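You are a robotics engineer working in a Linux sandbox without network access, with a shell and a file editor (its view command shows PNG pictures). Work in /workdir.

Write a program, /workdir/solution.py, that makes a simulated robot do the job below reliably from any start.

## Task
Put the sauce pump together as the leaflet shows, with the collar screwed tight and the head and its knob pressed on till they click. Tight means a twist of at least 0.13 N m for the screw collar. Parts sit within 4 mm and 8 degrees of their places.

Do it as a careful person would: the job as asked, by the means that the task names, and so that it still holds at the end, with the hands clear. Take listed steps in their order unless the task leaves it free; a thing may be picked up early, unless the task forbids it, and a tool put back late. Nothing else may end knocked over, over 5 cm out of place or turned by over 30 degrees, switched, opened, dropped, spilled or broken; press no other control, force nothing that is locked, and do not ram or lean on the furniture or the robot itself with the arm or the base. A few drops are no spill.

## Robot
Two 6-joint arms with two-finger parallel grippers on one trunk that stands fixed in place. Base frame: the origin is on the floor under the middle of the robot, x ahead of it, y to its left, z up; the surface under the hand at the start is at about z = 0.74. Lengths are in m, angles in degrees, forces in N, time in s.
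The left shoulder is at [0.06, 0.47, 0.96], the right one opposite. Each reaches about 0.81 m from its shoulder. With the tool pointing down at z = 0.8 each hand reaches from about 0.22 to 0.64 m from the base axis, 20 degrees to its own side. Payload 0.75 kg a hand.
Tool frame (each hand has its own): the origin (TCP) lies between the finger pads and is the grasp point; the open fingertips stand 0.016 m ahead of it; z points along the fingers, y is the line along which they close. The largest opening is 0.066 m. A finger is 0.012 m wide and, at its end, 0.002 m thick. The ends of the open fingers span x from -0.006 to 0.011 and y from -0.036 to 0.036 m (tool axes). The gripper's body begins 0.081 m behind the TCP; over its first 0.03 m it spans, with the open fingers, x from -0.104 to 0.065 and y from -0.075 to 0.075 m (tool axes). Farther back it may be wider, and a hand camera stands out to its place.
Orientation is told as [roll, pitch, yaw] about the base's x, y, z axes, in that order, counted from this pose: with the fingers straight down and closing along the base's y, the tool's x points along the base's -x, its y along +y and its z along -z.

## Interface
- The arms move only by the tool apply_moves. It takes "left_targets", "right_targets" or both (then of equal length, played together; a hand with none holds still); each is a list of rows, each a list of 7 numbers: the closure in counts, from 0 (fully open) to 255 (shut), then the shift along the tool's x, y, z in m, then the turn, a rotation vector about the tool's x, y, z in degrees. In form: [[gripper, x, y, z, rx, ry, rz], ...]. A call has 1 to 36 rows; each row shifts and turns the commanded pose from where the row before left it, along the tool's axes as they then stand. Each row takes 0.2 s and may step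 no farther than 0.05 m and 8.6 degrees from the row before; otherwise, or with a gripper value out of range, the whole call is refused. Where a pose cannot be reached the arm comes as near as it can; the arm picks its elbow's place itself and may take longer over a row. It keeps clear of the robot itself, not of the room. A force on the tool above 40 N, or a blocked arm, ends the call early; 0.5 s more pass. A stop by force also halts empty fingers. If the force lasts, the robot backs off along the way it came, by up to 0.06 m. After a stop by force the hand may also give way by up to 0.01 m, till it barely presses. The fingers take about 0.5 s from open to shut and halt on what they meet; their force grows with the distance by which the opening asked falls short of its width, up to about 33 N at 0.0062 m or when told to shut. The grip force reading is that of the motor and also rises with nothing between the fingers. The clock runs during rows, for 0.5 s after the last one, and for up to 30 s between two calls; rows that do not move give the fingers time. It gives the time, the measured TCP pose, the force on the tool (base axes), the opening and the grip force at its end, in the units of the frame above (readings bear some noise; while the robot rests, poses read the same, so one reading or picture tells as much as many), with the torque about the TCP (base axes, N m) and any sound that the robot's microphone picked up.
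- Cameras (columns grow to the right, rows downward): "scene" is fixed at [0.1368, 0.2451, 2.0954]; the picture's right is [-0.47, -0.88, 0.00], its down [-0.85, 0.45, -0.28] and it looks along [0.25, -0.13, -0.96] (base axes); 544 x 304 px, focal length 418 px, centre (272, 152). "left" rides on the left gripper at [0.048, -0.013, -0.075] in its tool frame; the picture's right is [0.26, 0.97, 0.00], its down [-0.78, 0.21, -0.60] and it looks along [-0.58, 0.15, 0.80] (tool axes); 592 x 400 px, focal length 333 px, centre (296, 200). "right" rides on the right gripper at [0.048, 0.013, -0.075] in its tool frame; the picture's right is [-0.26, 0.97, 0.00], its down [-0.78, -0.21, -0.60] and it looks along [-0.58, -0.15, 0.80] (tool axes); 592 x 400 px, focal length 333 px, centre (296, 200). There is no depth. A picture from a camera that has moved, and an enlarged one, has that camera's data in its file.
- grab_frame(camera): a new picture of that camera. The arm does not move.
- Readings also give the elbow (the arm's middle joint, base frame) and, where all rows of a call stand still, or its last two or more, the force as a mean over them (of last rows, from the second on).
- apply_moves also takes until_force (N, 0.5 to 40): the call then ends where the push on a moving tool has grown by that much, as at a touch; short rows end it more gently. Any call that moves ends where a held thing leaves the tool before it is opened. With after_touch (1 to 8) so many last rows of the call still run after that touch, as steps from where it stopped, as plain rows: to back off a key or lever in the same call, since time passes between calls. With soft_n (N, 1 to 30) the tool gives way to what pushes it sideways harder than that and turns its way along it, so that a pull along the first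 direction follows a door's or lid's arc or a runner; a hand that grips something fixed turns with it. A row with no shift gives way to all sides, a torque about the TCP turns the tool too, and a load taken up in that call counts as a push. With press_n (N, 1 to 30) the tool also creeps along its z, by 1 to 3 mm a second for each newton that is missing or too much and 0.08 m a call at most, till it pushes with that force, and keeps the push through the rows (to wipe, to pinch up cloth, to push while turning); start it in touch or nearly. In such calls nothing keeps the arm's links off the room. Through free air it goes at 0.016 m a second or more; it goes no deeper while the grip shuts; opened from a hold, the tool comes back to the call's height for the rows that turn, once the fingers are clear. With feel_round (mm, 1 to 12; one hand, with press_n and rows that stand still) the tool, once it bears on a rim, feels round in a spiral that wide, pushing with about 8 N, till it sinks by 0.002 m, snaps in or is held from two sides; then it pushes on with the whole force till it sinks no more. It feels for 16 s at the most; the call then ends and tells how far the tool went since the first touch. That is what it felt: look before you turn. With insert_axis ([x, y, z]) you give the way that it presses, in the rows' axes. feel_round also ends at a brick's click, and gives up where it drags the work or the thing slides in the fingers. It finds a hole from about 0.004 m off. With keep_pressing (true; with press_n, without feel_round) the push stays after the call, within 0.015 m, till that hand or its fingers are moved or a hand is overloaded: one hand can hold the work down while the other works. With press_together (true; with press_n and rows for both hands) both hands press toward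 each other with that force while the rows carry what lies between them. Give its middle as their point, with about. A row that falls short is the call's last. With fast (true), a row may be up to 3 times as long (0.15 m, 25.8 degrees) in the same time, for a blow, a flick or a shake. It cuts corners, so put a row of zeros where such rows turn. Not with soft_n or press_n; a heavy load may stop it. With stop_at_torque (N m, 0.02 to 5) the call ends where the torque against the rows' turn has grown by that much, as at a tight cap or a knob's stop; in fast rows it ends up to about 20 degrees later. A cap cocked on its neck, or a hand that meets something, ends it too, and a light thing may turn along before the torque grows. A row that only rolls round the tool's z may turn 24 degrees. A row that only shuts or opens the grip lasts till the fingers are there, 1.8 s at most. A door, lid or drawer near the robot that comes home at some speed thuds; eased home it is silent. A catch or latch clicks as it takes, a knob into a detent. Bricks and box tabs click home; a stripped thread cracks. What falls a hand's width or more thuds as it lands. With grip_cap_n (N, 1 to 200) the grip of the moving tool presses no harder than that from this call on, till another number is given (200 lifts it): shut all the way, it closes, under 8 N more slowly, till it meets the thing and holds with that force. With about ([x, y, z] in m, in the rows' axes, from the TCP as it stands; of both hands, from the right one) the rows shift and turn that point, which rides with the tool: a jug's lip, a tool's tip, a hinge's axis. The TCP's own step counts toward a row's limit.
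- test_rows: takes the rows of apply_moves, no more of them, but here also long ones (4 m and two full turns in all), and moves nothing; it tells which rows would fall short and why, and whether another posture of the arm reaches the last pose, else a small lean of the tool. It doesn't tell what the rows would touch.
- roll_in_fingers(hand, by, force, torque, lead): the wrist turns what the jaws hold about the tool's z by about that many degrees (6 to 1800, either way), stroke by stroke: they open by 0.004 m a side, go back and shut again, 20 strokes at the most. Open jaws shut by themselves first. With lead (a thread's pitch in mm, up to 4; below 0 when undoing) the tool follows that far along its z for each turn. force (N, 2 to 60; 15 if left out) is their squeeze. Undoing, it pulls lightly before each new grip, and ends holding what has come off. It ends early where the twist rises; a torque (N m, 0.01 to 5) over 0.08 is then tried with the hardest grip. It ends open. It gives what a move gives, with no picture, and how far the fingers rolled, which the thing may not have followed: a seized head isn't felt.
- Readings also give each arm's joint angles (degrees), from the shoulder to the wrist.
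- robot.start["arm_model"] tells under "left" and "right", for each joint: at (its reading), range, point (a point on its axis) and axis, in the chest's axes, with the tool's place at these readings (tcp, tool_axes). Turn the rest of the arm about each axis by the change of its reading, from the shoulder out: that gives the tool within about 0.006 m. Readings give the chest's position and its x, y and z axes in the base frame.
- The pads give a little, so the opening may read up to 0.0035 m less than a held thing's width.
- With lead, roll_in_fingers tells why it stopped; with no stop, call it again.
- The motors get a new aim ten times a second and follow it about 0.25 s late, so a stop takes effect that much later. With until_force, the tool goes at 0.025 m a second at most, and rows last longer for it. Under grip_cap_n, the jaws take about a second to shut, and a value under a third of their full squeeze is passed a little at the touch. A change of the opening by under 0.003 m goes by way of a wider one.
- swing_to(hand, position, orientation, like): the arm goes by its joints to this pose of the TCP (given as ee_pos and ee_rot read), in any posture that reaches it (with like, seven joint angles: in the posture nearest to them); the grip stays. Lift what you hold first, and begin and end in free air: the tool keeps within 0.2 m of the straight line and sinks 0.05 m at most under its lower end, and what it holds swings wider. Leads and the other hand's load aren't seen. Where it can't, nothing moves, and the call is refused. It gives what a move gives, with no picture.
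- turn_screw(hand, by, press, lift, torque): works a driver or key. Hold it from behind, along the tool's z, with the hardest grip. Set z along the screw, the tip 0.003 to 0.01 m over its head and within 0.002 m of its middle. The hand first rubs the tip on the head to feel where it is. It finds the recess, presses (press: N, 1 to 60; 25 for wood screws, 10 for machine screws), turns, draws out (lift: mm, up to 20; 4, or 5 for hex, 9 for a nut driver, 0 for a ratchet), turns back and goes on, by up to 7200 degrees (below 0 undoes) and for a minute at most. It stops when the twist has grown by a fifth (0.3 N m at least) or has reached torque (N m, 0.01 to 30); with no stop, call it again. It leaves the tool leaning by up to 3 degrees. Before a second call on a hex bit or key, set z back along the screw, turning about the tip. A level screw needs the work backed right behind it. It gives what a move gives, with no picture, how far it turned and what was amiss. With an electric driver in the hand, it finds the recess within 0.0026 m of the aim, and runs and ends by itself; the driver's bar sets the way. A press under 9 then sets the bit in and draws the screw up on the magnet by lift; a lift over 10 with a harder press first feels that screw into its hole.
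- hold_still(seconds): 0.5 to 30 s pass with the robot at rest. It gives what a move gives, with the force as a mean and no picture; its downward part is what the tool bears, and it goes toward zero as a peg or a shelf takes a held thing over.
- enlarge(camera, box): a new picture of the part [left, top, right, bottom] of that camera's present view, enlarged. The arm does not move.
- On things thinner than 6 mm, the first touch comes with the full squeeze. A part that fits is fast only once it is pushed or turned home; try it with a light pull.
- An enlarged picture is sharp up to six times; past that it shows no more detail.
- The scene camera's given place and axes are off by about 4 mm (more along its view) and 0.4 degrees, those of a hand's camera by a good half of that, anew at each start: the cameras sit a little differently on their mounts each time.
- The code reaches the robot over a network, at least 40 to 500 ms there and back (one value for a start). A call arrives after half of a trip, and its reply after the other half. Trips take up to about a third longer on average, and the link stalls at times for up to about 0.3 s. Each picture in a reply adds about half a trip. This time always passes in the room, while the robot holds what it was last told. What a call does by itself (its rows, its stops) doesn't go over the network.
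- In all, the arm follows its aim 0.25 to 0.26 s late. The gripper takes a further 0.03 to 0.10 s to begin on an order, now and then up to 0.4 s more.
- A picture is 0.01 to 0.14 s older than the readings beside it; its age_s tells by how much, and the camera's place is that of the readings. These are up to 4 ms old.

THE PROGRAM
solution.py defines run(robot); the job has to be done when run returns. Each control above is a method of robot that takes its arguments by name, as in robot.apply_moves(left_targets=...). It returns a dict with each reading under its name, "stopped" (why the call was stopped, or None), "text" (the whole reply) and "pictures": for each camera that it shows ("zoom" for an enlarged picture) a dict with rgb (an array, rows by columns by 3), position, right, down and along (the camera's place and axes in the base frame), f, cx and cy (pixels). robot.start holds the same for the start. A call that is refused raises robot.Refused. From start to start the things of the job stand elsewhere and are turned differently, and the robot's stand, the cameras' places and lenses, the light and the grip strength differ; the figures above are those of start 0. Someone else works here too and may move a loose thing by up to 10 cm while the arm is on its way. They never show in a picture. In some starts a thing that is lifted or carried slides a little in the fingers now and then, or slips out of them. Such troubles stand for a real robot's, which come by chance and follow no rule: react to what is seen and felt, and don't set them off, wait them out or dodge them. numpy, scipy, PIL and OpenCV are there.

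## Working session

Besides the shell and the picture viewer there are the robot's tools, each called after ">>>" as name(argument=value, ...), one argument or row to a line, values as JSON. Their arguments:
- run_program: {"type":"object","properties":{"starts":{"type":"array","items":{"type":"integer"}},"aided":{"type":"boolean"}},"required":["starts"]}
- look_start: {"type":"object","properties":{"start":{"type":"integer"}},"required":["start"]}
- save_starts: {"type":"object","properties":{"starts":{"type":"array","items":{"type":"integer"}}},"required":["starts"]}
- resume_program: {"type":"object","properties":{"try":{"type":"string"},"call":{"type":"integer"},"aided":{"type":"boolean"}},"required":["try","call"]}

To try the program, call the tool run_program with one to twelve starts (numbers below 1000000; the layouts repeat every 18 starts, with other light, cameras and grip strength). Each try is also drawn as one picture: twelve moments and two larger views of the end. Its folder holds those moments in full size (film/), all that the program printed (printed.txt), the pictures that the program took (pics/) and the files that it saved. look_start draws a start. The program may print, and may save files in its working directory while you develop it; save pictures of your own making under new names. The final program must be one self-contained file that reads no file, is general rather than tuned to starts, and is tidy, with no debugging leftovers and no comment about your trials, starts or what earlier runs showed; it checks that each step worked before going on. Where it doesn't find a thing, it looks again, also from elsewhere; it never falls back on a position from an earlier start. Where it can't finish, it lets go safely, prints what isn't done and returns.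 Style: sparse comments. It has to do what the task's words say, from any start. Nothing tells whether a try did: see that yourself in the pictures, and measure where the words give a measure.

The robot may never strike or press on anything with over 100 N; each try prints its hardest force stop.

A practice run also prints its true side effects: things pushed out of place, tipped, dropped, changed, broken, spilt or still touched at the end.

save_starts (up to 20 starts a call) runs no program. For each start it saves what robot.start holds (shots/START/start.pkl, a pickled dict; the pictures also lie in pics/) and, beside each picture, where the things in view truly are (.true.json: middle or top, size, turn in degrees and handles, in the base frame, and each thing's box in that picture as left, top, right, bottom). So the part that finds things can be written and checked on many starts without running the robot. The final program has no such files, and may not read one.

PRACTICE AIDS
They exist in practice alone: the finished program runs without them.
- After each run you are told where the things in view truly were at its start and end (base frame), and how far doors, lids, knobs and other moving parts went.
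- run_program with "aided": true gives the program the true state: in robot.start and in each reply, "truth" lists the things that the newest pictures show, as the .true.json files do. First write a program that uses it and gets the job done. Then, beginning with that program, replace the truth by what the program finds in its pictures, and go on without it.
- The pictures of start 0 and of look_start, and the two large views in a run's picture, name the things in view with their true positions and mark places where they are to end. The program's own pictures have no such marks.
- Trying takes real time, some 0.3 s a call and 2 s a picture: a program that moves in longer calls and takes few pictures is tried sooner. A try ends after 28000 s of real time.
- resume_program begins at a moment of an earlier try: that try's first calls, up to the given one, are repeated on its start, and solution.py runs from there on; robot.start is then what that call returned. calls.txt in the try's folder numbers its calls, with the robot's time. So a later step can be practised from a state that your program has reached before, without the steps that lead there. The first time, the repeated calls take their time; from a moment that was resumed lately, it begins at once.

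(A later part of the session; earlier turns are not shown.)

```bash
cd /workdir; cat src/a_core.py
```

```text
"""Puts the sauce pump together: barrel, ball, spring, plunger, collar, head, knob."""
from itertools import product

import cv2
import numpy as np
from scipy.optimize import least_squares
from scipy.spatial import ConvexHull
from scipy.spatial.transform import Rotation

UP = np.array([0.0, 0.0, 1.0])
TABLE_Z = 0.74
BOARD_Z = 0.75
BOARD_HALF = np.array([0.159, 0.379])


class Trouble(Exception):
    """A step did not work; it may be tried again."""


def norm(v):
    return np.linalg.norm(v, axis=-1)


def unit(v):
    v = np.asarray(v, float)
    return v / np.maximum(norm(v), 1e-12)[..., None]


def wrap(deg):
    return (deg + 180) % 360 - 180


def heading(v):
    return np.degrees(np.arctan2(v[1], v[0]))


def angle(a, b):
    return np.degrees(np.arccos(np.clip(unit(a) @ unit(b), -1, 1)))


def rot(vec):
    return cv2.Rodrigues(np.asarray(vec, float))[0]


def rotvec(R):
    return Rotation.from_matrix(R).as_rotvec()


def spin(axis, deg):
    return rot(np.eye(3)[axis] * np.radians(deg))


def grid(half, step, axes):
    ticks = np.arange(-round(half / step), round(half / step) + 1) * step
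    return np.stack(np.meshgrid(*[ticks] * len(axes)), -1).reshape(-1, len(axes)) @ np.array(axes, float)


# ---------------------------------------------------------------- kinematics

DOWN = np.diag([-1.0, 1.0, -1.0])
FLANGE = np.array([[0.0, 0, 1], [0, 1, 0], [-1, 0, 0]])
UPPER, FORE, HAND, BEND = np.hypot(0.3, 0.06), 0.3, 0.2, np.arctan2(0.06, 0.3)
STIFFNESS = np.radians([43, 265, 227, 10, 37, 10.4])
JOINT_LOW = np.array([-100, -60, 26, -160, 9, -165])
JOINT_HIGH = np.array([130, 66, 160, 160, 116, 165])
OPENING = 0.066


def shoulder(side):
    return np.array([0.06, 0.47 * side, 0.96])


def tilted(azimuth, tilt):
    """Tool axes with the fingers raised by tilt from straight down, pointing toward azimuth."""
    return spin(2, azimuth) @ spin(1, -tilt) @ DOWN


def forward(side, q):
    """Tool position and axes, and a point on and the direction of each joint's axis."""
    a = spin(2, -side * q[0])
    b = a @ spin(1, q[1])
    c = b @ spin(1, q[2] - 90)
    d = c @ spin(0, -side * q[3])
    e = d @ spin(1, q[4])
    f = e @ spin(0, -side * q[5])
    base = shoulder(side)
    elbow = base + b @ [0.06, 0, 0.3]
    wrist = elbow + FORE * c[:, 0]
    points = np.array([base, base, elbow, wrist, wrist, wrist])
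    axes = np.array([-side * UP, a[:, 1], a[:, 1], -side * c[:, 0], d[:, 1], -side * e[:, 0]])
    return wrist + HAND * f[:, 0], f @ FLANGE, points, axes


def inverse(side, p, R):
    w = p - HAND * R[:, 2] - shoulder(side)
    c = (w @ w - UPPER ** 2 - FORE ** 2) / (2 * UPPER * FORE)
    if abs(c) > 1:
        return None
    e = np.arccos(c)
    lean = np.arctan2(norm(w[:2]), w[2]) - np.arctan2(FORE * np.sin(e), UPPER + FORE * np.cos(e))
    q1, q2 = np.degrees([lean - BEND, e + BEND])
    m = (spin(2, heading(w)) @ spin(1, q1 + q2 - 90)).T @ R @ FLANGE.T
    q3, q4, q5 = np.degrees([np.arctan2(m[1, 0], -m[2, 0]), np.arccos(np.clip(m[0, 0], -1, 1)),
                             np.arctan2(m[0, 1], m[0, 2])])
    return np.array([-side * heading(w), q1, q2, -side * q3, q4, -side * q5])


def allowed(q):
    return q is not None and (q > JOINT_LOW).all() and (q < JOINT_HIGH).all()


def closure(gap):
    return int(np.clip(round(255 * (1 - gap / OPENING)), 0, 255))


class Arm:
    """One arm, commanded by its joints, with its friction and its reading errors taken out."""

    def __init__(self, robot, name):
        self.robot, self.name = robot, name
        self.side = 1 if name == "left" else -1
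        self.errors = np.zeros(18)
        self.lens_R = spin(2, -14.8 * self.side) @ np.array([[0, -0.802, -0.5973], [1, 0, 0], [0, -0.5973, 0.802]])
        self.lens_R = Rotation.from_matrix(self.lens_R).as_matrix()
        self.lens_p = np.array([0.045, -0.0127 * self.side, -0.075])
        self.mount_p, self.mount_R = self.lens_p, self.lens_R
        self.grip, self.aim, self.held, self.sounds = 0, None, None, ""
        self.way, self.adrift = np.zeros(6), False
        self.bias = np.zeros((2, 6))
        self.read(robot.start)
        start = View(robot.start["pictures"][name], 1)
        self.told_p, self.told_R = (start.p - self.p) @ self.R, self.R.T @ start.R
        self.gain = None

    def read(self, reply):
        self.reply = reply
        self.gap = reply[self.name + "_finger_gap"]
        R = Rotation.from_euler("xyz", reply[self.name + "_ee_rot"], degrees=True).as_matrix() @ DOWN
        self.set_reading(np.array(reply[self.name + "_ee_pos"]), R)

    def set_reading(self, p, R):
        q = inverse(self.side, p, R)
        self.q = np.delete(self.reply[self.name + "_joint angles"], 2) if q is None else q
        self.p, self.R = self.pose(self.q)

    def camera(self, q, errors=None):
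        e = self.errors if errors is None else errors
        p, R = forward(self.side, q + e[:6])[:2]
        base, lean = shoulder(self.side), rot(np.radians(e[15:18]))
        p = base + lean @ (p + R @ (self.lens_p + e[6:9] / 1000) - base) + e[9:12] / 1000
        return p, lean @ R @ rot(np.radians(e[12:15])) @ self.lens_R

    def pose(self, q):
        p, R = self.camera(q)
        R = R @ self.mount_R.T
        return p - R @ self.mount_p, R

    def solve(self, p, R):
        e = self.errors
        base, lean = shoulder(self.side), rot(-np.radians(e[15:18]))
        F = lean @ R @ self.mount_R @ self.lens_R.T @ rot(-np.radians(e[12:15]))
        eye = base + lean @ (p + R @ self.mount_p - e[9:12] / 1000 - base)
        q = inverse(self.side, eye - F @ (self.lens_p + e[6:9] / 1000), F)
        return None if q is None else q - e[:6]

    def aim_for(self, q, way, force=None):
        """The command under which joints that move the given way come to rest at q."""
        p, _, points, axes = forward(self.side, q)
        reach = norm(points[2:4, :2] - points[0, :2]) * np.sign([q[1] + 11.3, 1])
        load = 11.0 * reach[0] + 8.5 * reach[1] + 3.3 * (norm(p[:2] - points[0, :2]) - reach[1])
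        low = np.array([-0.13, 0.05 * load, 0.15, -0.1, -0.2, -0.2]) + self.bias[0]
        high = np.array([0.11, 0.4 + 0.3 * load, 0.7, 0.25, 0.25, 0.2]) + self.bias[1]
        aim = q - (low + high) / 2 + way * (high - low) / 2
        if force is not None:
            aim = aim + (axes * np.cross(p - points, force)).sum(1) / STIFFNESS
        return aim

    def swing(self, q):
        aim = self.aim_for(q, np.zeros(6))
        p, R = forward(self.side, aim)[:2]
        rpy = Rotation.from_matrix(R @ DOWN).as_euler("xyz", degrees=True)
        try:
            self.read(self.robot.swing_to(hand=self.name, position=p.tolist(), orientation=rpy.tolist(),
                                          like=np.insert(aim, 2, 0).tolist()))
        except self.robot.Refused:
            raise Trouble("the %s arm finds no way" % self.name)
        self.aim, self.way, self.adrift = aim, np.zeros(6), bool(self.reply["stopped"])
        self.must(self.reply["stopped"])

    def play(self, aims, **options):
        """Runs through joint commands, one to a row. Returns why it stopped, or None."""
        if self.adrift:  # Rows are relative, and a stop leaves the command somewhere unknown.
            self.swing(self.q)
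        rows = []
        p0, R0 = forward(self.side, self.aim)[:2]
        for aim in aims:
            p1, R1 = forward(self.side, aim)[:2]
            turn = rotvec(R0.T @ R1)
            n = int(max(norm(p1 - p0) / 0.045, np.degrees(norm(turn)) / 8)) + 1
            for k in range(n):
                shift = (R0 @ rot(turn * k / n)).T @ (p1 - p0) / n
                rows.append([self.grip] + shift.tolist() + np.degrees(turn / n).tolist())
            p0, R0 = p1, R1
        self.aim = aims[-1]
        for k in range(0, len(rows), 36):
            self.read(self.robot.apply_moves(**{self.name + "_targets": rows[k:k + 36]}, **options))
            self.sounds += str(self.reply.get("heard", ""))
            stop = self.reply["stopped"] or next((key for key in self.reply if "out of reach" in key), None)
            if stop:
                self.adrift = True
                return stop
        return None

    def must(self, stop):
        if stop:
            raise Trouble("the %s arm stopped: %s" % (self.name, stop))

    def lead(self, path, force=None):
        """The commands that take the joints along the path while the tool pushes with that force."""
        aims, last = [], self.q
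        for q in path:
            self.way = np.clip(self.way + (q - last) / [0.04, 0.08, 0.06, 0.15, 0.12, 0.15], -1, 1)
            aims.append(self.aim_for(q, self.way, force))
            last = q
        return aims

    def follow(self, path, force=None):
        return self.play(self.lead(path, force))

    def straight(self, p, R, step=0.012, start=None):
        p0, R0 = (self.p, self.R) if start is None else start
        turn = rotvec(R @ R0.T)
        n = int(max(norm(p - p0) / step, np.degrees(norm(turn)) / 4)) + 1
        path = [self.solve(p0 + (p - p0) * k / n, rot(turn * k / n) @ R0) for k in range(1, n + 1)]
        if any(q is None for q in path):
            raise Trouble("the %s arm does not reach" % self.name)
        return path

    def line(self, p, R=None, step=0.012, force=None):
        self.must(self.follow(self.straight(p, self.R if R is None else R, step), force))

    def sweep(self, q, rise):
        """Joint path to q that starts and ends gently, with the shoulder raised by so much on the way."""
        far = max(norm(self.pose(q)[0] - self.p) / 0.035, (abs(q - self.q) / [4, 4, 5, 9, 6, 9]).max())
        s = np.linspace(0, 1, int(far + rise / 2) + 4)
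        path = self.q + (q - self.q) * (s * s * (3 - 2 * s))[:, None]
        path[:, 1] = np.maximum(path[:, 1] - rise * abs(np.sin(np.pi * s)) ** 1.5, JOINT_LOW[1])
        return path

    def stroke(self, p, R, tip=np.zeros(3)):
        """Brings the tool's point tip near p. The joints stick, so it comes down there from a short run-up."""
        q = self.solve(p - R @ tip, R)
        lower = self.solve(p - R @ tip - 0.01 * UP, R)
        if q is None or lower is None:
            raise Trouble("the %s arm does not reach" % self.name)
        way = np.where(lower - q < -0.02, -1.0, 1.0)
        way[1] = 1
        back = way * [0.7, 3.5, 2.0, 1.3, 2.0, 1.3]
        for k in range(4):
            aim = self.aim_for(q, way)
            self.must(self.play([aim - back * s for s in (1, 1, 0.3, 0, 0)] + [self.aim_for(q, 0 * way)]))
            self.way = 0 * way
            self.bias[(way < 0).astype(int), range(6)] += np.clip(self.q - q, -0.6, 0.6) * 0.35
            self.bias = np.clip(self.bias, -0.7, 0.7)
            if norm(self.p + self.R @ tip - p) < 0.0022 + 0.0003 * k:
                break

    def settle(self, p, tip=np.zeros(3), tol=0.0005):
        """Coaxes the tool's point tip over p, leaving the shoulder stuck where it is."""
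        strain = np.zeros(6)
        for k in range(8):
            point = self.p + self.R @ tip
            if norm((p - point)[:2]) < tol * (1 + 0.08 * k):
                break
            _, _, points, axes = forward(self.side, self.q)
            slack = np.array([0.0002, 0.0002, 0.0012])
            J = np.radians(np.r_[(np.cross(axes, point - points) / slack).T, axes.T[:2] / np.radians(0.7),
                                 np.eye(6) / np.radians([0.4, 0.01, 0.6, 1, 1, 1])])
            step = np.linalg.lstsq(J, np.r_[(p - point) / slack, np.zeros(8)], rcond=None)[0]
            strain = 0.8 * strain + 0.6 * step
            aim = self.aim_for(self.q + step, np.zeros(6))
            self.must(self.play([aim + strain] * 3 + [aim]))

    def dip(self, depth):
        """Lowers the tool by the shoulder alone; friction keeps the other joints, and so the aim, as they are."""
        self.way = np.eye(6)[1]
        q = self.q + self.way * np.degrees(depth / norm((self.p - shoulder(self.side))[:2]))
        self.must(self.play([self.aim_for((self.q + q) / 2, self.way)] + [self.aim_for(q, self.way)] * 2))

    def drift(self, p, depth):
        """How a point that rides with the tool moves in such a dip."""
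        arm = p - shoulder(self.side)
        return depth * (unit(arm * [1, 1, 0]) * arm[2] / norm(arm[:2]) - UP)

    def rest(self):
        """Takes the strain off the joints, so that they stop creeping."""
        self.way = np.zeros(6)
        return self.play([self.aim_for(self.q, self.way)])

    def fingers(self, gap, rows=2, **options):
        self.grip = closure(gap)
        self.way = np.zeros(6)
        return self.play([self.aim_for(self.q, self.way)] * rows, **options)

    def facing(self, p):
        return heading(p - shoulder(self.side))

    def hand(self, pieces=6):
        return Hand(self.side, self.p, self.R, self.gap + 0.002 * (self.held is not None), pieces)

    def carried(self):
        return self.held.moved(self.p, self.R)

    def carry(self, thing):
        self.held = thing.moved(-self.p).moved(0, self.R.T)

    def look(self, target=None, size=None):
        """A picture from this hand, enlarged to show that size round the target if one is given."""
        if target is None:
            picture = self.robot.grab_frame(camera=self.name)["pictures"][self.name]
        else:
            start = self.robot.start["pictures"][self.name]
            whole = np.array(start["rgb"].shape[1::-1])
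            eye, R = self.camera(self.q)
            D = (target - eye) @ R
            span = whole * np.clip(start["f"] * size / D[2] / whole[1], 0.2, 1)
            corner = np.clip(whole / 2 + start["f"] * D[:2] / D[2] - span / 2, 0, whole - span)
            area = np.r_[corner, corner + span].astype(int).tolist()
            picture = self.robot.enlarge(camera=self.name, box=area)["pictures"]["zoom"]
        if self.gain is None:
            self.gain = colour_gain(picture["rgb"])
        view = View(picture, 1 if self.gain is None else self.gain)
        R = view.R @ self.told_R.T
        self.set_reading(view.p - R @ self.told_p, R)
        view.q, view.gap, view.hands = self.q, self.gap, [self.hand(2)]
        view.p, view.R = self.camera(self.q)
        view.doubt = np.array([1, 1, 0.8, 0.2, 0.2, 0.2])
        return view

    def viewpoint(self, target, far, tilt, turn, inward=0.3):
        """Joints that show the target from that far, turned so far off the arm's line; inward is toward the fingers."""
        R = tilted(self.facing(target) + self.side * turn, tilt)
        q = self.solve(target - R @ (far * unit([-inward, 0.08 * self.side, 0.95]) + self.mount_p), R)
        return q if allowed(q) else None

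    def covers(self, q, X):
        """Which points the camera shows from that posture, with the fingers open."""
        eye, R = self.camera(q)
        D = (X - eye) @ R
        framed = (abs(D[:, :2]) < D[:, 2:] * [0.82, 0.55]).all(1)
        return framed & ~Hand(self.side, *self.pose(q), OPENING, 2).hides(X, eye, 0.001)
```

```bash
cd /workdir; sed -n 1,345p src/g_job.py
```

```text
# ---------------------------------------------------------------- the job

PARK = np.array([0.0, -42, 135, 0, 75, 0])
ORDER = ("barrel", "ball", "spring", "plunger", "collar", "head", "knob")
INSIDE = ("ball", "spring")
CLICKING = ("head", "knob")
# Height over the crock's foot at which a part comes to rest.
HOME = {"barrel": 0.016, "ball": 0.022, "spring": 0.028, "plunger": 0.088, "collar": 0.1, "head": 0.171, "knob": 0.198}
TIGHT = 0.091
LINE_UP = 0.0055


class Job:
    def __init__(self, robot):
        self.robot = robot
        self.arms = [Arm(robot, "left"), Arm(robot, "right")]
        self.table = self.planner = self.things = None
        self.watcher, self.posts = self.arms[0], []
        self.offered, self.strained = {}, 0

    # ---- getting about

    def other(self, arm):
        return self.arms[arm is self.arms[0]]

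    def room(self, arm):
        other = self.other(arm)
        return Room(self.table, [*self.things.values()] + ([other.carried()] if other.held else []), [other.hand()])

    def travel(self, arm, q):
        """Goes to the joints q by the lowest path that keeps clear."""
        if not allowed(q):
            raise Trouble("the %s arm does not reach" % arm.name)
        room, best = self.room(arm), NO_WAY
        for rise in (0, 7, 14, 22, 32):
            path = arm.sweep(q, rise)
            hands = [Hand(arm.side, *arm.pose(k), arm.gap) for k in path]
            clear, P = np.array([room.clearance(hand, arm.held) for hand in hands]), np.array([hand.p for hand in hands])
            need = np.minimum(clear[0] + 0.3 * norm(P - P[0]), clear[-1] + 0.3 * norm(P - P[-1])).clip(max=0.035)
            best = min(best, ((need - clear).max(), path), key=first)
            if best[0] < 0.005:
                break
        self.lack = best[0]
        stop = arm.follow([*best[1][1:], q])
        self.other(arm).read(arm.reply)
        arm.must(stop)

    def park(self, arm):
        if arm.aim is None or self.table is None:
            arm.swing(PARK)
        elif abs(arm.q - PARK).max() > 4:
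            self.travel(arm, PARK)

    def outlooks(self, arm, scene, points, hiding, fars, tilts, turns):
        """Postures whose picture takes in the scene and shows the points, the best first: cost, joints, line of sight."""
        room, found, target = self.room(arm), [], (scene.min(0) + scene.max(0)) / 2
        for far, tilt, turn in product(fars, tilts, turns):
            q = arm.viewpoint(target, far, tilt, turn, 0.45)
            if q is not None and room.clearance(Hand(arm.side, *arm.pose(q), OPENING)) > 0.035:
                eye = arm.camera(q)[0]
                shown = unhidden(points, eye, hiding) & ~self.other(arm).hand().hides(points, eye, 0.002)
                cost = 0.2 * posture_cost(q) + 8 - 5 * shown.mean() - 3 * arm.covers(q, scene).mean()
                found.append((cost + 6 * abs(far - fars[0]) + abs(tilt - tilts[0]) / 40 + abs(turn - turns[0]) / 200,
                              q, target - eye))
        if not found:
            raise Trouble("the %s arm finds no place to look from" % arm.name)
        return sorted(found, key=first)

    # ---- looking round

    def overview(self):
        """The fixed camera's picture, with the work area pieced together from enlargements."""
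        for arm in self.arms:
            self.park(arm)
        whole = self.robot.grab_frame(camera="scene")["pictures"]["scene"]
        gain = colour_gain(whole["rgb"])
        if self.table is None:
            board = None if gain is None else find_board(View(whole, gain))
            if board is None:
                raise Trouble("the board is not in sight")
            self.table = Table(board)
            self.things, self.planner = self.table.things, Planner(self.table, self.arms)
        size = np.array(whole["rgb"].shape[1::-1])
        tile = size // 4
        area = np.array(list(product(np.linspace(-0.27, 0.17, 12), np.linspace(-0.42, 0.4, 20), (0.74, 0.8))))
        u = np.clip(View(whole, 1).project(area + np.append(self.table.board[:2], 0)), 0, size - 1)
        low = u.min(0).astype(int)
        rgb = cv2.resize(whole["rgb"], None, fx=4, fy=4)
        for x, y in np.minimum(low + np.unique((u - low) // tile, axis=0).astype(int) * tile, size - tile).tolist():
            area = [x, y, x + int(tile[0]), y + int(tile[1])]
            zoom = self.robot.enlarge(camera="scene", box=area)["pictures"]["zoom"]["rgb"]
            rgb[4 * y:4 * area[3], 4 * x:4 * area[2]] = cv2.resize(zoom, (4 * tile).tolist())
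        view = View(dict(whole, rgb=rgb, **{k: 4 * whole[k] for k in ("f", "cx", "cy")}), 1 if gain is None else gain)
        true_up(view, self.table.board)
        return view

    def survey(self):
        """Finds the crock and all loose parts from above."""
        view, table = self.overview(), self.table
        table.find_bare(view)
        lost = []
        for name in ("crock", "knob", "ball", "collar", "barrel", "plunger", "head", "spring"):
            if name in table.stack[1:] or any(arm.held and arm.held.name == name for arm in self.arms):
                continue
            if name in self.things and table.confirm([view], [self.things[name]])[0] > 0.5:
                table.blank(view, self.things[name])
            else:
                lost.append(name)
        for name in lost:
            for seated in table.stack[1:]:
                if seated in self.things:
                    table.blank(view, self.things[seated])
            merit, thing = table.search(view, name, table.spots())
            if merit > 0.4:
                table.note(thing)
                table.blank(view, thing)
        if "crock" not in self.things:
            raise Trouble("the crock is not in sight")

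    def hunt(self, name):
        """Looks for a part with the hands' cameras, all over the table."""
        for arm in self.arms:
            self.park(self.other(arm))
            for x, y in ((-0.2, 0.3), (0.06, 0.3), (0.08, 0.08), (-0.18, 0.08)):
                spot = np.append(self.table.board[:2] + [x, y * arm.side], BOARD_Z)[None]
                self.travel(arm, self.outlooks(arm, spot, spot, [], (0.4, 0.33), (0, -10, 10, 20), (0, -25, 25))[0][1])
                merit, thing = self.table.search(arm.look(), name, spot + grid(0.16, 0.08, np.eye(3)[:2]))
                if merit > 0.5:
                    return self.table.note(thing)
        raise Trouble("the %s is nowhere to be seen" % name)

    def calibrate(self, arm):
        """Shows the arm's camera the board and the crock from several sides."""
        board, crock, views = np.append(self.table.board[:2], BOARD_Z), self.things["crock"], []
        self.park(self.other(arm))
        arm.grip = 0
        for target, far, tilt, turn in ((board + [-0.12, 0.3 * arm.side, 0], 0.33, 0, -10),
                                        (board + [0.12, 0.28 * arm.side, 0], 0.35, 15, 10),
                                        (crock.middle, 0.32, 25, -45), (crock.middle, 0.27, 30, -10),
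                                        (crock.middle, 0.32, 25, 40), (crock.middle, 0.45, 20, 5)):
            postures = [arm.viewpoint(target, far, tilt + more, turn) for more in range(0, 33, 8)]
            postures = [q for q in postures if q is not None and arm.pose(q)[0][2] > 0.92]
            if postures:
                self.travel(arm, postures[0])
                views.append(arm.look())
                if len(views) == 2:
                    arm.fingers(0.02, 3)
                    narrow = arm.look()
                    arm.grip = 0
        misses = calibrate(arm, views, self.table.board, crock), find_fingers(arm, [views[1], narrow])
        arm.read(arm.reply)
        self.misses = misses
        if max(misses) > 1.5:
            raise Trouble("the %s arm could not be calibrated" % arm.name)
        return views

    def sight(self, arm, name, earlier=()):
        """Updates a loose part's pose from a new picture. Returns the pictures that show it there."""
        table, thing = self.table, self.things[name]
        view = arm.look(thing.middle, 0.06 + 2 * thing.shape.size)
        if earlier:
            view.doubt = np.zeros(6)
        merit, found = table.confirm([view], [thing] + table.leanings(table.best_shift(view, thing, 0.012, 0.002)[1]))
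        if merit < 0.4:
            view, earlier = arm.look(), ()
            merit, found = table.search(view, name, thing.middle + grid(0.08, 0.08, np.eye(3)[:2]))
            if merit < 0.4:
                table.mistaken.append((name, self.things.pop(name).middle))
                raise Trouble("the %s is not where it was" % name)
        elif earlier and norm(found.middle - thing.middle) < 0.008:
            merit, found = table.confirm([*earlier, view], [thing] + table.leanings(found))
        else:
            earlier = ()
        self.things[name], self.merit = found, merit
        return [*earlier, view]

    # ---- picking up

    def pick(self, name):
        """Takes the part up. Returns the arm and the pose to set it down in, or None if it can go to its seat."""
        if name not in self.things:
            self.hunt(name)
        looker, views = None, ()
        for _ in range(7):
            arm, held, R, goal = self.planner.plan(self.things[name])
            self.park(self.other(arm))
            before, room = self.things[name], self.planner.room(name)
            if looker is not arm:
                looker, arm.grip = arm, 0
                points = before.at(before.shape.cloud[::5])
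                self.travel(arm, self.outlooks(arm, points, points, self.table.others(name), (0.26, 0.32),
                                               (8, 0, 16, 26, 36), (-12, 12, -36, 36))[0][1])
                views = self.sight(arm, name)
                continue
            arm.grip = closure(open_gap(name))
            self.travel(arm, arm.solve(room.tool_for(before, held, R)[0] - 0.05 * R[:, 2] + 0.01 * UP, R))
            views = self.sight(arm, name, views[-1:])
            thing = self.things[name]
            if norm(thing.middle - before.middle) < 0.006 and thing.turn_from(before) < 6:
                self.planner.failed.append((name, arm, R))
                self.grasp(arm, thing, room.tool_for(thing, held, R)[0], R)
                self.planner.failed.pop()
                return arm, goal
        raise Trouble("the %s does not stay put" % name)

    def grasp(self, arm, thing, p, R):
        arm.line(p + 0.012 * UP, R)
        arm.stroke(p, R)
        arm.settle(p, tol=0.001)
        arm.fingers(0, 4, grip_cap_n=200)
        if not -0.0038 < arm.gap - GRIPS[thing.name][2] < 0.002:
            raise Trouble("the fingers closed to %.0f mm on the %s" % (1000 * arm.gap, thing.name))
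        arm.carry(self.things.pop(thing.name))
        point, axis = arm.held.at(GRIPS[thing.name][0] * UP), arm.held.axis
        arm.held = arm.held.moved([0, -point[1], 0], rot(np.cross(axis, unit(axis * [1, 0, 1]))), point)
        self.lift(arm)

    def lift(self, arm):
        """Raises the hand till what it holds is free."""
        rise = 0.05
        if arm.held and norm((arm.carried().p - self.things["crock"].p)[:2]) < 0.04:
            top = max(thing.top[2] for name, thing in self.things.items() if name in self.table.stack)
            rise = max(top + HOVER - arm.carried().p[2], 0.005)
        arm.line(arm.p + rise * UP, step=0.008)

    # ---- setting down

    def scene(self, thing):
        """What to take in of the pump and a part over or on it."""
        return np.r_[thing.at(thing.shape.corners[::7]), self.things["crock"].top + around(0.04, -0.026, np.arange(6))]

    def watch(self, thing, q):
        if abs(q - self.watcher.q).max() > 4:
            self.travel(self.watcher, q)
        scene = self.scene(thing)
        middle = (scene.min(0) + scene.max(0)) / 2
        view = self.watcher.look(middle, 2.1 * norm(scene - middle).max())
        view.hands.append(self.other(self.watcher).hand())
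        return view

    def watch_twice(self, thing):
        return [self.watch(thing, q) for q in sorted(self.posts, key=lambda q: abs(q - self.watcher.q).max())]

    def watch_posts(self, thing, points):
        self.watcher.grip = 0
        return self.outlooks(self.watcher, self.scene(thing), points, [], (0.25, 0.3, 0.36, 0.42), (28, 20, 12, 36),
                             (0, -15, 15, -30, 30, -45, 45))

    def find_crock(self, views, others=()):
        known = self.things["crock"]
        shifted = self.table.best_shift(views[0], known, 0.024, 0.002)[1]
        built = [self.things[n] for n in self.table.stack[1:] if n in self.things]
        finds = [fit(views, [(crock, crock.top, [2, 2, 0.3, 0.1, 0.1, 0])],
                     [*others] + [thing.moved(crock.p - known.p) for thing in built], (0.004, 0.002, 0.001))
                 for crock in (known, shifted)]
        (crock,), (share,) = max(finds, key=lambda find: find[1][0])
        self.crock_share = share
        if share < 0.35:
            raise Trouble("the crock is not where it was")
        self.table.note(crock)

    def find_in_hand(self, arm, views):
        """Finds the held part, which may have slid or turned between the fingers."""
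        name = arm.held.name
        thing, pivot = arm.carried(), arm.carried().at(GRIPS[name][0] * UP)
        shifts, guesses = grid(0.014, 0.002, arm.R.T[::2]), []
        for turn in range(-30, 31, 5) if name != "ball" else (0,):
            turned = thing.moved(0, rot(arm.R[:, 1] * np.radians(turn)), pivot)
            score = sum(scan(view, turned, shifts) for view in views) - 3 * norm(shifts) - abs(turn) / 500
            guesses.append((score.max(), turned.moved(shifts[score.argmax()])))
        guesses = [guess for _, guess in sorted(guesses, key=first, reverse=True)[:4]]
        kept, slid = (self.table.confirm(views, poses, [3, 3, 3, 3, 3, 3 * (name == "head")]) for poses in ([thing], guesses))
        merit, found = slid if slid[0] > 1.06 * kept[0] else kept
        self.merit = kept[0], slid[0]
        if merit < 0.25:
            raise Trouble("the %s does not show in the fingers" % name)
        arm.carry(found)

    def measure(self, arm, views):
        """Fits the held part and what it goes on to the watcher's pictures and one from the hand that holds it."""
        views = views + [arm.look()]
        self.find_in_hand(arm, views)
        held, crock, target = arm.carried(), self.things["crock"], self.things[SEATS[arm.held.name][0]]
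        loose = [(held, held.middle, [2, 2, 2, 2, 2, 2 * (held.name == "head")]), (crock, crock.top, [0.5, 0.5, 0.2, 0.1, 0.1, 0])]
        if target is not crock:
            lean = 0.3 if target.name == "barrel" else 1
            loose.append((target, target.top, [1, 1, 0.7, lean, lean, 2 * (target.name == "head")]))
        rest = [self.things[n] for n in self.table.stack[1:] if n in self.things and n != target.name]
        (held, *fixed), self.shares = fit(views, loose, rest)
        arm.carry(held)
        self.things.update({thing.name: thing for thing in fixed})

    def install(self, arm):
        """Lines the held part up over its seat, watched by the other hand, lowers it and lets go."""
        name, self.watcher = arm.held.name, self.other(arm)
        mouth, R = self.things[SEATS[name][0]].top, self.planner.seating(arm, arm.held, self.planner.room(name))[2]
        self.travel(arm, arm.solve(mouth + (HOVER + 0.02) * UP - R @ arm.held.p, R))
        self.offered.setdefault(name, 0)
        arm.line(mouth + HOVER * UP - R @ arm.held.p, R)
        arm.rest()
        load = arm.carried()
        points = np.r_[load.at(load.shape.cloud[load.shape.cloud[:, 2] < 0.015][::2]), mouth + around(0.012, 0, np.arange(40))]
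        posts = self.watch_posts(load, points)
        pair = min(product(posts[:50], repeat=2), key=lambda k: k[0][0] + k[1][0] - min(angle(k[0][2], k[1][2]), 55) / 25)
        self.posts, self.pair = [q for _, q, _ in pair], pair
        views = self.watch_twice(load)
        self.find_crock(views, [load])
        self.measure(arm, views)
        for _ in range(3):
            R = self.line_up(arm, R)
            if name == "ball" or self.enter(arm):
                self.lower(arm, R)
                return self.let_go(arm)
            arm.line(arm.p + 0.014 * UP)
        raise Trouble("the %s does not go in" % name)

    def line_up(self, arm, R):
        """Brings the part upright to just over the mouth. Returns the tool's axes that hold it so."""
        name = arm.held.name
        tol = {"ball": 0.002, "collar": 0.0012}.get(name, 0.0005)
        for k in range(6):
            mouth, load = self.things[SEATS[name][0]].top, arm.carried()
            aim = mouth - arm.drift(mouth, LINE_UP)
            if name != "ball":
                R = frame(R @ arm.held.axis).T @ R
            miss = load.p - aim
            level = abs(miss[2]) < 0.003 and (name == "ball" or angle(load.axis, UP) < 2)
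            if k == 0:
                arm.line(aim + 0.008 * UP - R @ arm.held.p, R)
            if k == 0 or not level or norm(miss[:2]) > 0.004:
                arm.stroke(aim, R, arm.held.p)
            arm.settle(aim, arm.held.p, tol)
            if k and level and norm(miss[:2]) < tol + 0.001:
                break
            self.measure(arm, self.watch_twice(arm.carried()))
        return R

    def enter(self, arm):
        """Dips the part into the mouth. Returns whether it went in."""
        name, arm.sounds = arm.held.name, ""
        level = self.things[SEATS[name][0]].top[2] - (0.003 if name in CLICKING else 0.007)
        for _ in range(3):
            arm.dip(arm.carried().p[2] - level + 0.003)
```

```bash
cd /workdir; sed -n 345,686p src/g_job.py
```

```text
            arm.dip(arm.carried().p[2] - level + 0.003)
            if arm.carried().p[2] < level:
                return True
        return False

    def lower(self, arm, R):
        """Takes the part down to its seat, with no more force than it needs."""
        name = arm.held.name
        mouth, seat = self.things[SEATS[name][0]].top, self.planner.seat(name).p
        if name == "ball":
            return
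        if name == "collar":
            above = seat - arm.drift(seat, 0.017)
            arm.line(above + 0.003 * UP - R @ arm.held.p, R, 0.005)
            arm.settle(above, arm.held.p, 0.0007)
            arm.dip(arm.carried().p[2] - seat[2])
        elif name != "barrel":
            seat[:2] = mouth[:2]
        if name in CLICKING:
            for force in (0, 2, 4, 7, 10, 14, 18):
                if "snap" not in arm.sounds:
                    seat[2] = np.clip(arm.carried().p[2] - 0.001, seat[2] - 0.004, seat[2])
                    arm.line(seat - R @ arm.held.p, R, 0.005, force=-force * UP)
            if "snap" not in arm.sounds:
                raise Trouble("the %s does not click" % name)
            return
        for force in (0, 2, 4, 7):
            if arm.carried().p[2] - seat[2] > (0.0015 if name == "barrel" else 0.004):
                arm.line(seat - 0.001 * UP - R @ arm.held.p, R, 0.005, force=-force * UP)
        if arm.carried().p[2] - seat[2] > 0.009:
            raise Trouble("the %s is stuck above its seat" % name)

    def let_go(self, arm):
        thing = arm.carried()
        arm.rest()
        arm.fingers(open_gap(thing.name), 3)
        arm.held, self.things[thing.name] = None, thing
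        self.back_off(arm)

    def back_off(self, arm):
        arm.line(arm.p + 0.03 * UP - 0.015 * arm.R[:, 2])
        arm.line(arm.p + 0.02 * UP - 0.05 * arm.R[:, 2], step=0.025)

    def peer(self):
        """A picture straight down the barrel."""
        mouth, best = self.things["barrel"].top, NO_WAY
        rim = mouth + around(0.016, 0, np.arange(6))
        for arm in self.arms:
            room = self.room(arm)
            for turn, tilt, roll in product(range(-45, 46, 15), range(20, 61, 5), range(90, 271, 15)):
                R = tilted(arm.facing(mouth) + turn, tilt) @ spin(2, roll)
                p = mouth + 0.15 * UP - R @ arm.mount_p
                q = arm.solve(p, R)
                cost = posture_cost(q) + (arm is self.watcher)
                if cost < best[0] and arm.covers(q, rim).all() and room.clearance(Hand(arm.side, p, R, OPENING)) > 0.03:
                    best = cost, arm, q
        _, arm, q = best
        if arm is None:
            raise Trouble("no hand can look into the barrel")
        arm.grip = 0
        self.travel(arm, q)
        return arm.look(mouth, 0.05)

    def inside(self, name):
        """Whether the ball's colour or the spring's bright top turn shows down the barrel."""
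        view, barrel = self.peer(), self.things["barrel"]
        barrel = self.table.confirm([view], [barrel], [2, 2, 0.3, 0.1, 0.1, 0])[1]
        thing = Thing(name, barrel.p + (HOME[name] - HOME["barrel"]) * UP)
        if name == "ball":
            self.merit = scan(view, thing, grid(0.002, 0.001, np.eye(3)[:2])).max()
            return self.merit > 0.3
        radii, level = np.linspace(-0.003, 0.003, 13)[:, None], view.rgb.mean(2)
        ring, lip = (np.median(view.at(level, view.project(top + around(r + radii, 0, np.arange(40)))).max(0))
                     for top, r in ((thing.top, 0.0101), (barrel.top, 0.0147)))
        self.merit = ring / lip
        return ring > 0.85 * lip

    def seated(self, name):
        """Looks for a part on the pump, from another side each time. Returns whether it sits in its place."""
        seat = Thing(name, self.things["crock"].p + HOME[name] * UP, spin(2, self.planner.front))
        guesses = [self.things.pop(name)] if name in self.things else []
        posts = self.watch_posts(seat, seat.at(seat.shape.cloud[::4]))
        side = 0.01 if self.offered[name] % 2 else -0.03
        view = self.watch(seat, min(posts, key=lambda k: k[0] + side * min(abs(k[1] - self.watcher.q).max(), 50))[1])
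        self.find_crock([view], [seat])
        seat.p = self.things["crock"].p + HOME[name] * UP
        if guesses:
            seat.R = frame(guesses[0].axis).T @ guesses[0].R
        guesses += [seat.moved(k * 0.003 * UP) for k in range(-2, 7)]
        self.merit, thing = self.table.confirm([view], guesses, [0.7, 0.7, 3, 1, 1, 8 * (name == "head")])
        if self.merit < 0.3:
            return False
        self.things[name], self.high = thing, thing.p[2] - seat.p[2]
        return self.high < (0.008 if name == "collar" else 0.003)

    def inspect(self, name):
        """Whether a part that has left the fingers over the pump is in its place."""
        if name in self.things and norm((self.things[name].p - self.things["crock"].p)[:2]) > 0.04:
            return False
        for _ in range(2):
            self.offered[name] += 1
            if name in INSIDE:
                self.things.pop(name, None)
            if self.inside(name) if name in INSIDE else self.seated(name):
                return True
        if name not in self.things:
            self.survey()
        return False

    def set_down(self, arm, goal):
        name = arm.held.name
        cost, _, R = self.planner.room(name).handle(arm, arm.held, alike(goal))
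        if cost == np.inf:
            raise Trouble("the %s can't be set down as it is held" % name)
        self.travel(arm, arm.solve(goal.p + 0.04 * UP - R @ arm.held.p, R))
        self.find_in_hand(arm, [arm.look()])
        if name != "ball":
            R = frame(R @ arm.held.axis).T @ R
        arm.line(goal.p + 0.012 * UP - R @ arm.held.p, R)
        arm.stroke(goal.p + 0.004 * UP, R, arm.held.p)
        arm.dip(arm.carried().p[2] - goal.p[2] + 0.0015)
        self.let_go(arm)
        self.things[name] = Thing(name, np.append(self.things[name].p[:2], goal.p[2]), goal.R)

    # ---- screwing

    def wrench_path(self, arm, middle, tilt, azimuths):
        return [arm.solve(middle - GRIPS["collar"][1] * R[:, 2], R) for R in (tilted(a, tilt) for a in azimuths)]

    def widest_turn(self):
        """The arm, the lean and the range of headings with which the collar can be turned farthest in one stroke."""
        room, middle, best = self.planner.room("collar"), self.things["collar"].at(GRIPS["collar"][0] * UP), NO_WAY
        for arm, tilt in product(self.arms, range(30, 56, 5)):
            azimuths = arm.facing(middle) + np.arange(60, -61, -3)
            costs = np.array([[posture_cost(q) for q in self.wrench_path(arm, middle + dz * UP, tilt, azimuths)]
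                              for dz in (-0.012, 0.015)]).max(0)
            for k in np.nonzero(costs < np.inf)[0]:
                costs[k] += max(1 - room.clearance(Hand(arm.side, middle - 0.01 * UP, tilted(azimuths[k], tilt), OPENING))
                                / 0.008, 0) * 20
            for i, n in product(range(len(costs)), range(8, 30)):
                if i + n < len(costs):
                    best = min(best, (costs[i:i + n + 1].max() / 3 + 90 / n, arm, (tilt, azimuths[i], azimuths[i + n])), key=first)
        if best[0] == np.inf:
            raise Trouble("no arm can turn the collar")
        return best[1], *best[2]

    def twist(self, arm, path, nearly):
        """One stroke, in short steps near the thread's end. Returns whether the twist has stayed high over several."""
        aims, size = arm.lead(path, -(6 if nearly else 4) * UP), 5 if nearly else len(path)
        for k in range(0, len(aims), size):
            stop = arm.play(aims[k:k + size], stop_at_torque=0.17)
            if stop and "torque" not in stop:
                arm.must(stop)
            strain = 1.5 if stop else arm.reply[arm.name + "_moment"][2] > 0.21
            self.strained = self.strained + strain if nearly and strain else 0
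            self.twisted(arm, stop)
            if self.strained > 2:
                return True
        return False

    def twisted(self, *args):
        pass

    def screw(self):
        """Turns the collar down stroke by stroke, with a light grip, till it is tight."""
        arm, tilt, start, end = self.widest_turn()
        self.park(self.other(arm))
        arm.grip, R, point, last = 0, tilted(start, tilt), GRIPS["collar"][0] * UP, 0
        self.travel(arm, self.wrench_path(arm, self.things["collar"].at(point) + 0.05 * UP - 0.03 * R[:, 2], tilt, [start])[0])
        arm.line(self.things["collar"].at(point) + 0.025 * UP - 0.01 * R[:, 2], R)
        for _ in range(int(1300 / (start - end))):
            view, collar = arm.look(), self.things["collar"]
            view.doubt = np.zeros(6)
            guesses = [Thing("collar", collar.p + dz * UP) for dz in (0, -0.003, -0.006)]
            merit, found = self.table.confirm([view], guesses, [2, 2, 1.5, 2, 2, 0])
            if merit < 0.3:
                raise Trouble("the collar is not where it was")
            middle, high = found.at(point), found.p[2] - self.things["crock"].p[2] - TIGHT
            self.table.note(self.things["crock"].moved((middle - collar.at(point)) * [1, 1, 0]))
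            self.things["collar"] = Thing("collar", middle - point)
            last += (start - end) * (high < 0.0005)
            arm.line(middle - GRIPS["collar"][1] * R[:, 2], R, 0.005)
            arm.fingers(0, 2, grip_cap_n=6 if last < 200 else 10)
            if abs(arm.gap - 0.056) > 0.004:
                raise Trouble("the fingers closed to %.0f mm on the collar" % (1000 * arm.gap))
            path = self.wrench_path(arm, middle - 0.0005 * UP, tilt, np.linspace(start, end, int((start - end) / 2.5) + 1))
            tight = self.twist(arm, path, high < 0.002)
            self.stroked(arm, merit, high)
            arm.rest()
            arm.fingers(OPENING, 2)
            if tight:
                return self.back_off(arm)
            path = arm.straight(arm.p + 0.015 * UP, arm.R, 0.008)
            path += self.wrench_path(arm, middle + 0.015 * UP, tilt, np.linspace(end, start, int((start - end) / 7) + 2))
            arm.must(arm.follow(path + path[-1:]))
        raise Trouble("the collar does not tighten")

    def stroked(self, *args):
        pass

    # ---- the spout

    def read_label(self, view):
        """The heading of the crock's front, which is the middle of its lettering."""
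        crock = self.things["crock"]
        turn, z = np.meshgrid(heading(view.p - crock.p) + np.arange(-58, 58, 0.5), np.arange(0.016, 0.058, 0.001))
        r, g, _ = cv2.split(view.at(view.rgb, view.project(crock.p + around(0.06, z, np.radians(turn)))))
        plain = [cv2.morphologyEx(channel, cv2.MORPH_CLOSE, np.ones((1, 15), np.uint8)) for channel in (r, g)]
        ink = turn[(g < 0.88 * plain[1]) & (r / plain[0] > 1.03 * g / plain[1])]
        ends = np.percentile(ink, [0.5, 99.5]) if len(ink) > 200 else (0, 0)
        self.ends = ends
        return np.mean(ends) if 56 < ends[1] - ends[0] < 70 else None

    def face_crock(self, bearing):
        """Looks at the pump from the front, so far off to one side."""
        crock, arm = self.things["crock"], self.arms[0]
        self.park(self.other(arm))
        arm.grip = 0
        label = crock.p + around(0.061, 0.035, np.radians(self.planner.front + np.arange(-35, 36, 5)))
        scene = np.r_[label, crock.top + around(0.07, 0.1, np.arange(6))]
        spots = self.outlooks(arm, scene, label, [], (0.3, 0.36), (22, 12, 32), range(45, -20, -10))
        self.travel(arm, min(spots, key=lambda k: k[0] + abs(wrap(heading(-k[2]) - self.planner.front - bearing)) / 15)[1])
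        view = arm.look(crock.top, 0.26)
        self.find_crock([view])
        return view

    def find_front(self):
        for bearing in (0, -20, 20):
            self.face_crock(bearing)
            view = self.arms[0].look(self.things["crock"].middle - 0.01 * UP, 0.17)
            self.find_crock([view])
            front = self.read_label(view)
            if front is not None:
                self.planner.front = front
                return
        raise Trouble("the crock's label does not show")

    def spout_error(self):
        views, head = [self.face_crock(bearing) for bearing in (30, 0)], self.things["head"]
        for span in (45, 180):
            turned = [head.moved(0, spin(2, yaw), head.p) for yaw in range(-span, span, 3)]
            merit, found = self.table.confirm(views, turned, [0.5, 0.5, 1, 0.5, 0.5, 3])
            if merit > 0.5:
                break
        if merit < 0.35:
            raise Trouble("the head does not show")
        self.things["head"], self.merit = found, merit
        return wrap(self.planner.front - heading(found.R[:, 0]))

    def aim_spout(self):
        """Swings the spout to the front by closing the fingers on it where it should be."""
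        for _ in range(5):
            error, head = self.spout_error(), self.things["head"]
            if abs(error) < 2.5:
                return
            way = heading(head.R[:, 0]) + np.clip(error, -24, 24)
            point = head.p + around(0.052, 0.021, np.radians(way))
            arm, R = min(((arm, tilted(way + 180, tilt)) for arm in self.arms for tilt in range(20, 50, 5)),
                         key=lambda k: sum(posture_cost(k[0].solve(point + dz * UP, k[1])) for dz in (0, 0.06)))
            self.park(self.other(arm))
            p = point - 0.008 * R[:, 2]
            self.travel(arm, arm.solve(p + 0.05 * UP, R))
            arm.line(p + 0.012 * UP, R)
            arm.stroke(p, R)
            arm.settle(p, tol=0.001)
            for gap in (0.05, 0.035, 0.022, 0.01):
                arm.fingers(gap, 1)
            arm.fingers(0.04, 2)
            self.back_off(arm)
        raise Trouble("the spout does not stay at the front")

    # ---- the whole

    def withdraw(self):
        """Gets both hands clear after a step has failed, keeping hold of a part that is still in the fingers."""
        for arm in self.arms:
            if arm.held and abs(arm.gap - GRIPS[arm.held.name][2]) > 0.007:
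                arm.held = None
            if arm.aim is not None and self.table and abs(arm.q - PARK).max() > 4:
                if not arm.held and arm.grip:
                    arm.fingers(min(arm.gap + 0.02, OPENING), 3)
                if arm.held or self.room(arm).clearance(arm.hand()) < 0.03 or arm.p[2] < 0.8:
                    self.lift(arm)

    def persist(self, step, *args, tries=4):
        for k in range(tries):
            try:
                if k:
                    self.withdraw()
                    self.survey()
                return step(*args)
            except (Trouble, self.robot.Refused) as trouble:
                print("trouble:", trouble)
                if k == tries - 1:
                    raise

    def prepare(self):
        if "crock" not in (self.things or {}):
            self.survey()
        for arm in self.arms:
            if not arm.errors.any():
                self.calibrate(arm)

    def fit_part(self, name):
        for _ in range(6):
            holder = next((arm for arm in self.arms if arm.held), None)
            if not holder and name in self.offered and self.inspect(name):
                return self.table.stack.append(name)
            arm, goal = (holder, self.planner.onward(holder)) if holder else self.pick(name)
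            if goal:
                self.set_down(arm, goal)
            else:
                self.install(arm)
        raise Trouble("the %s does not stay in its place" % name)

    def assemble(self):
        self.persist(self.prepare)
        for name in ORDER:
            self.persist(self.fit_part, name)
            if name == "collar":
                self.persist(self.screw)
                self.persist(self.find_front)
        self.persist(self.aim_spout)

    def clear_away(self):
        """Sets down what is still held and parks both hands."""
        self.withdraw()
        for arm in self.arms:
            if arm.held:
                self.park(self.other(arm))
                self.set_down(arm, self.planner.wayside(arm))
        for arm in self.arms:
            self.park(arm)


def run(robot):
    job = Job(robot)
    for step in (job.assemble, job.clear_away):
        try:
            step()
        except (Trouble, robot.Refused) as trouble:
            print("not done:", trouble)
```

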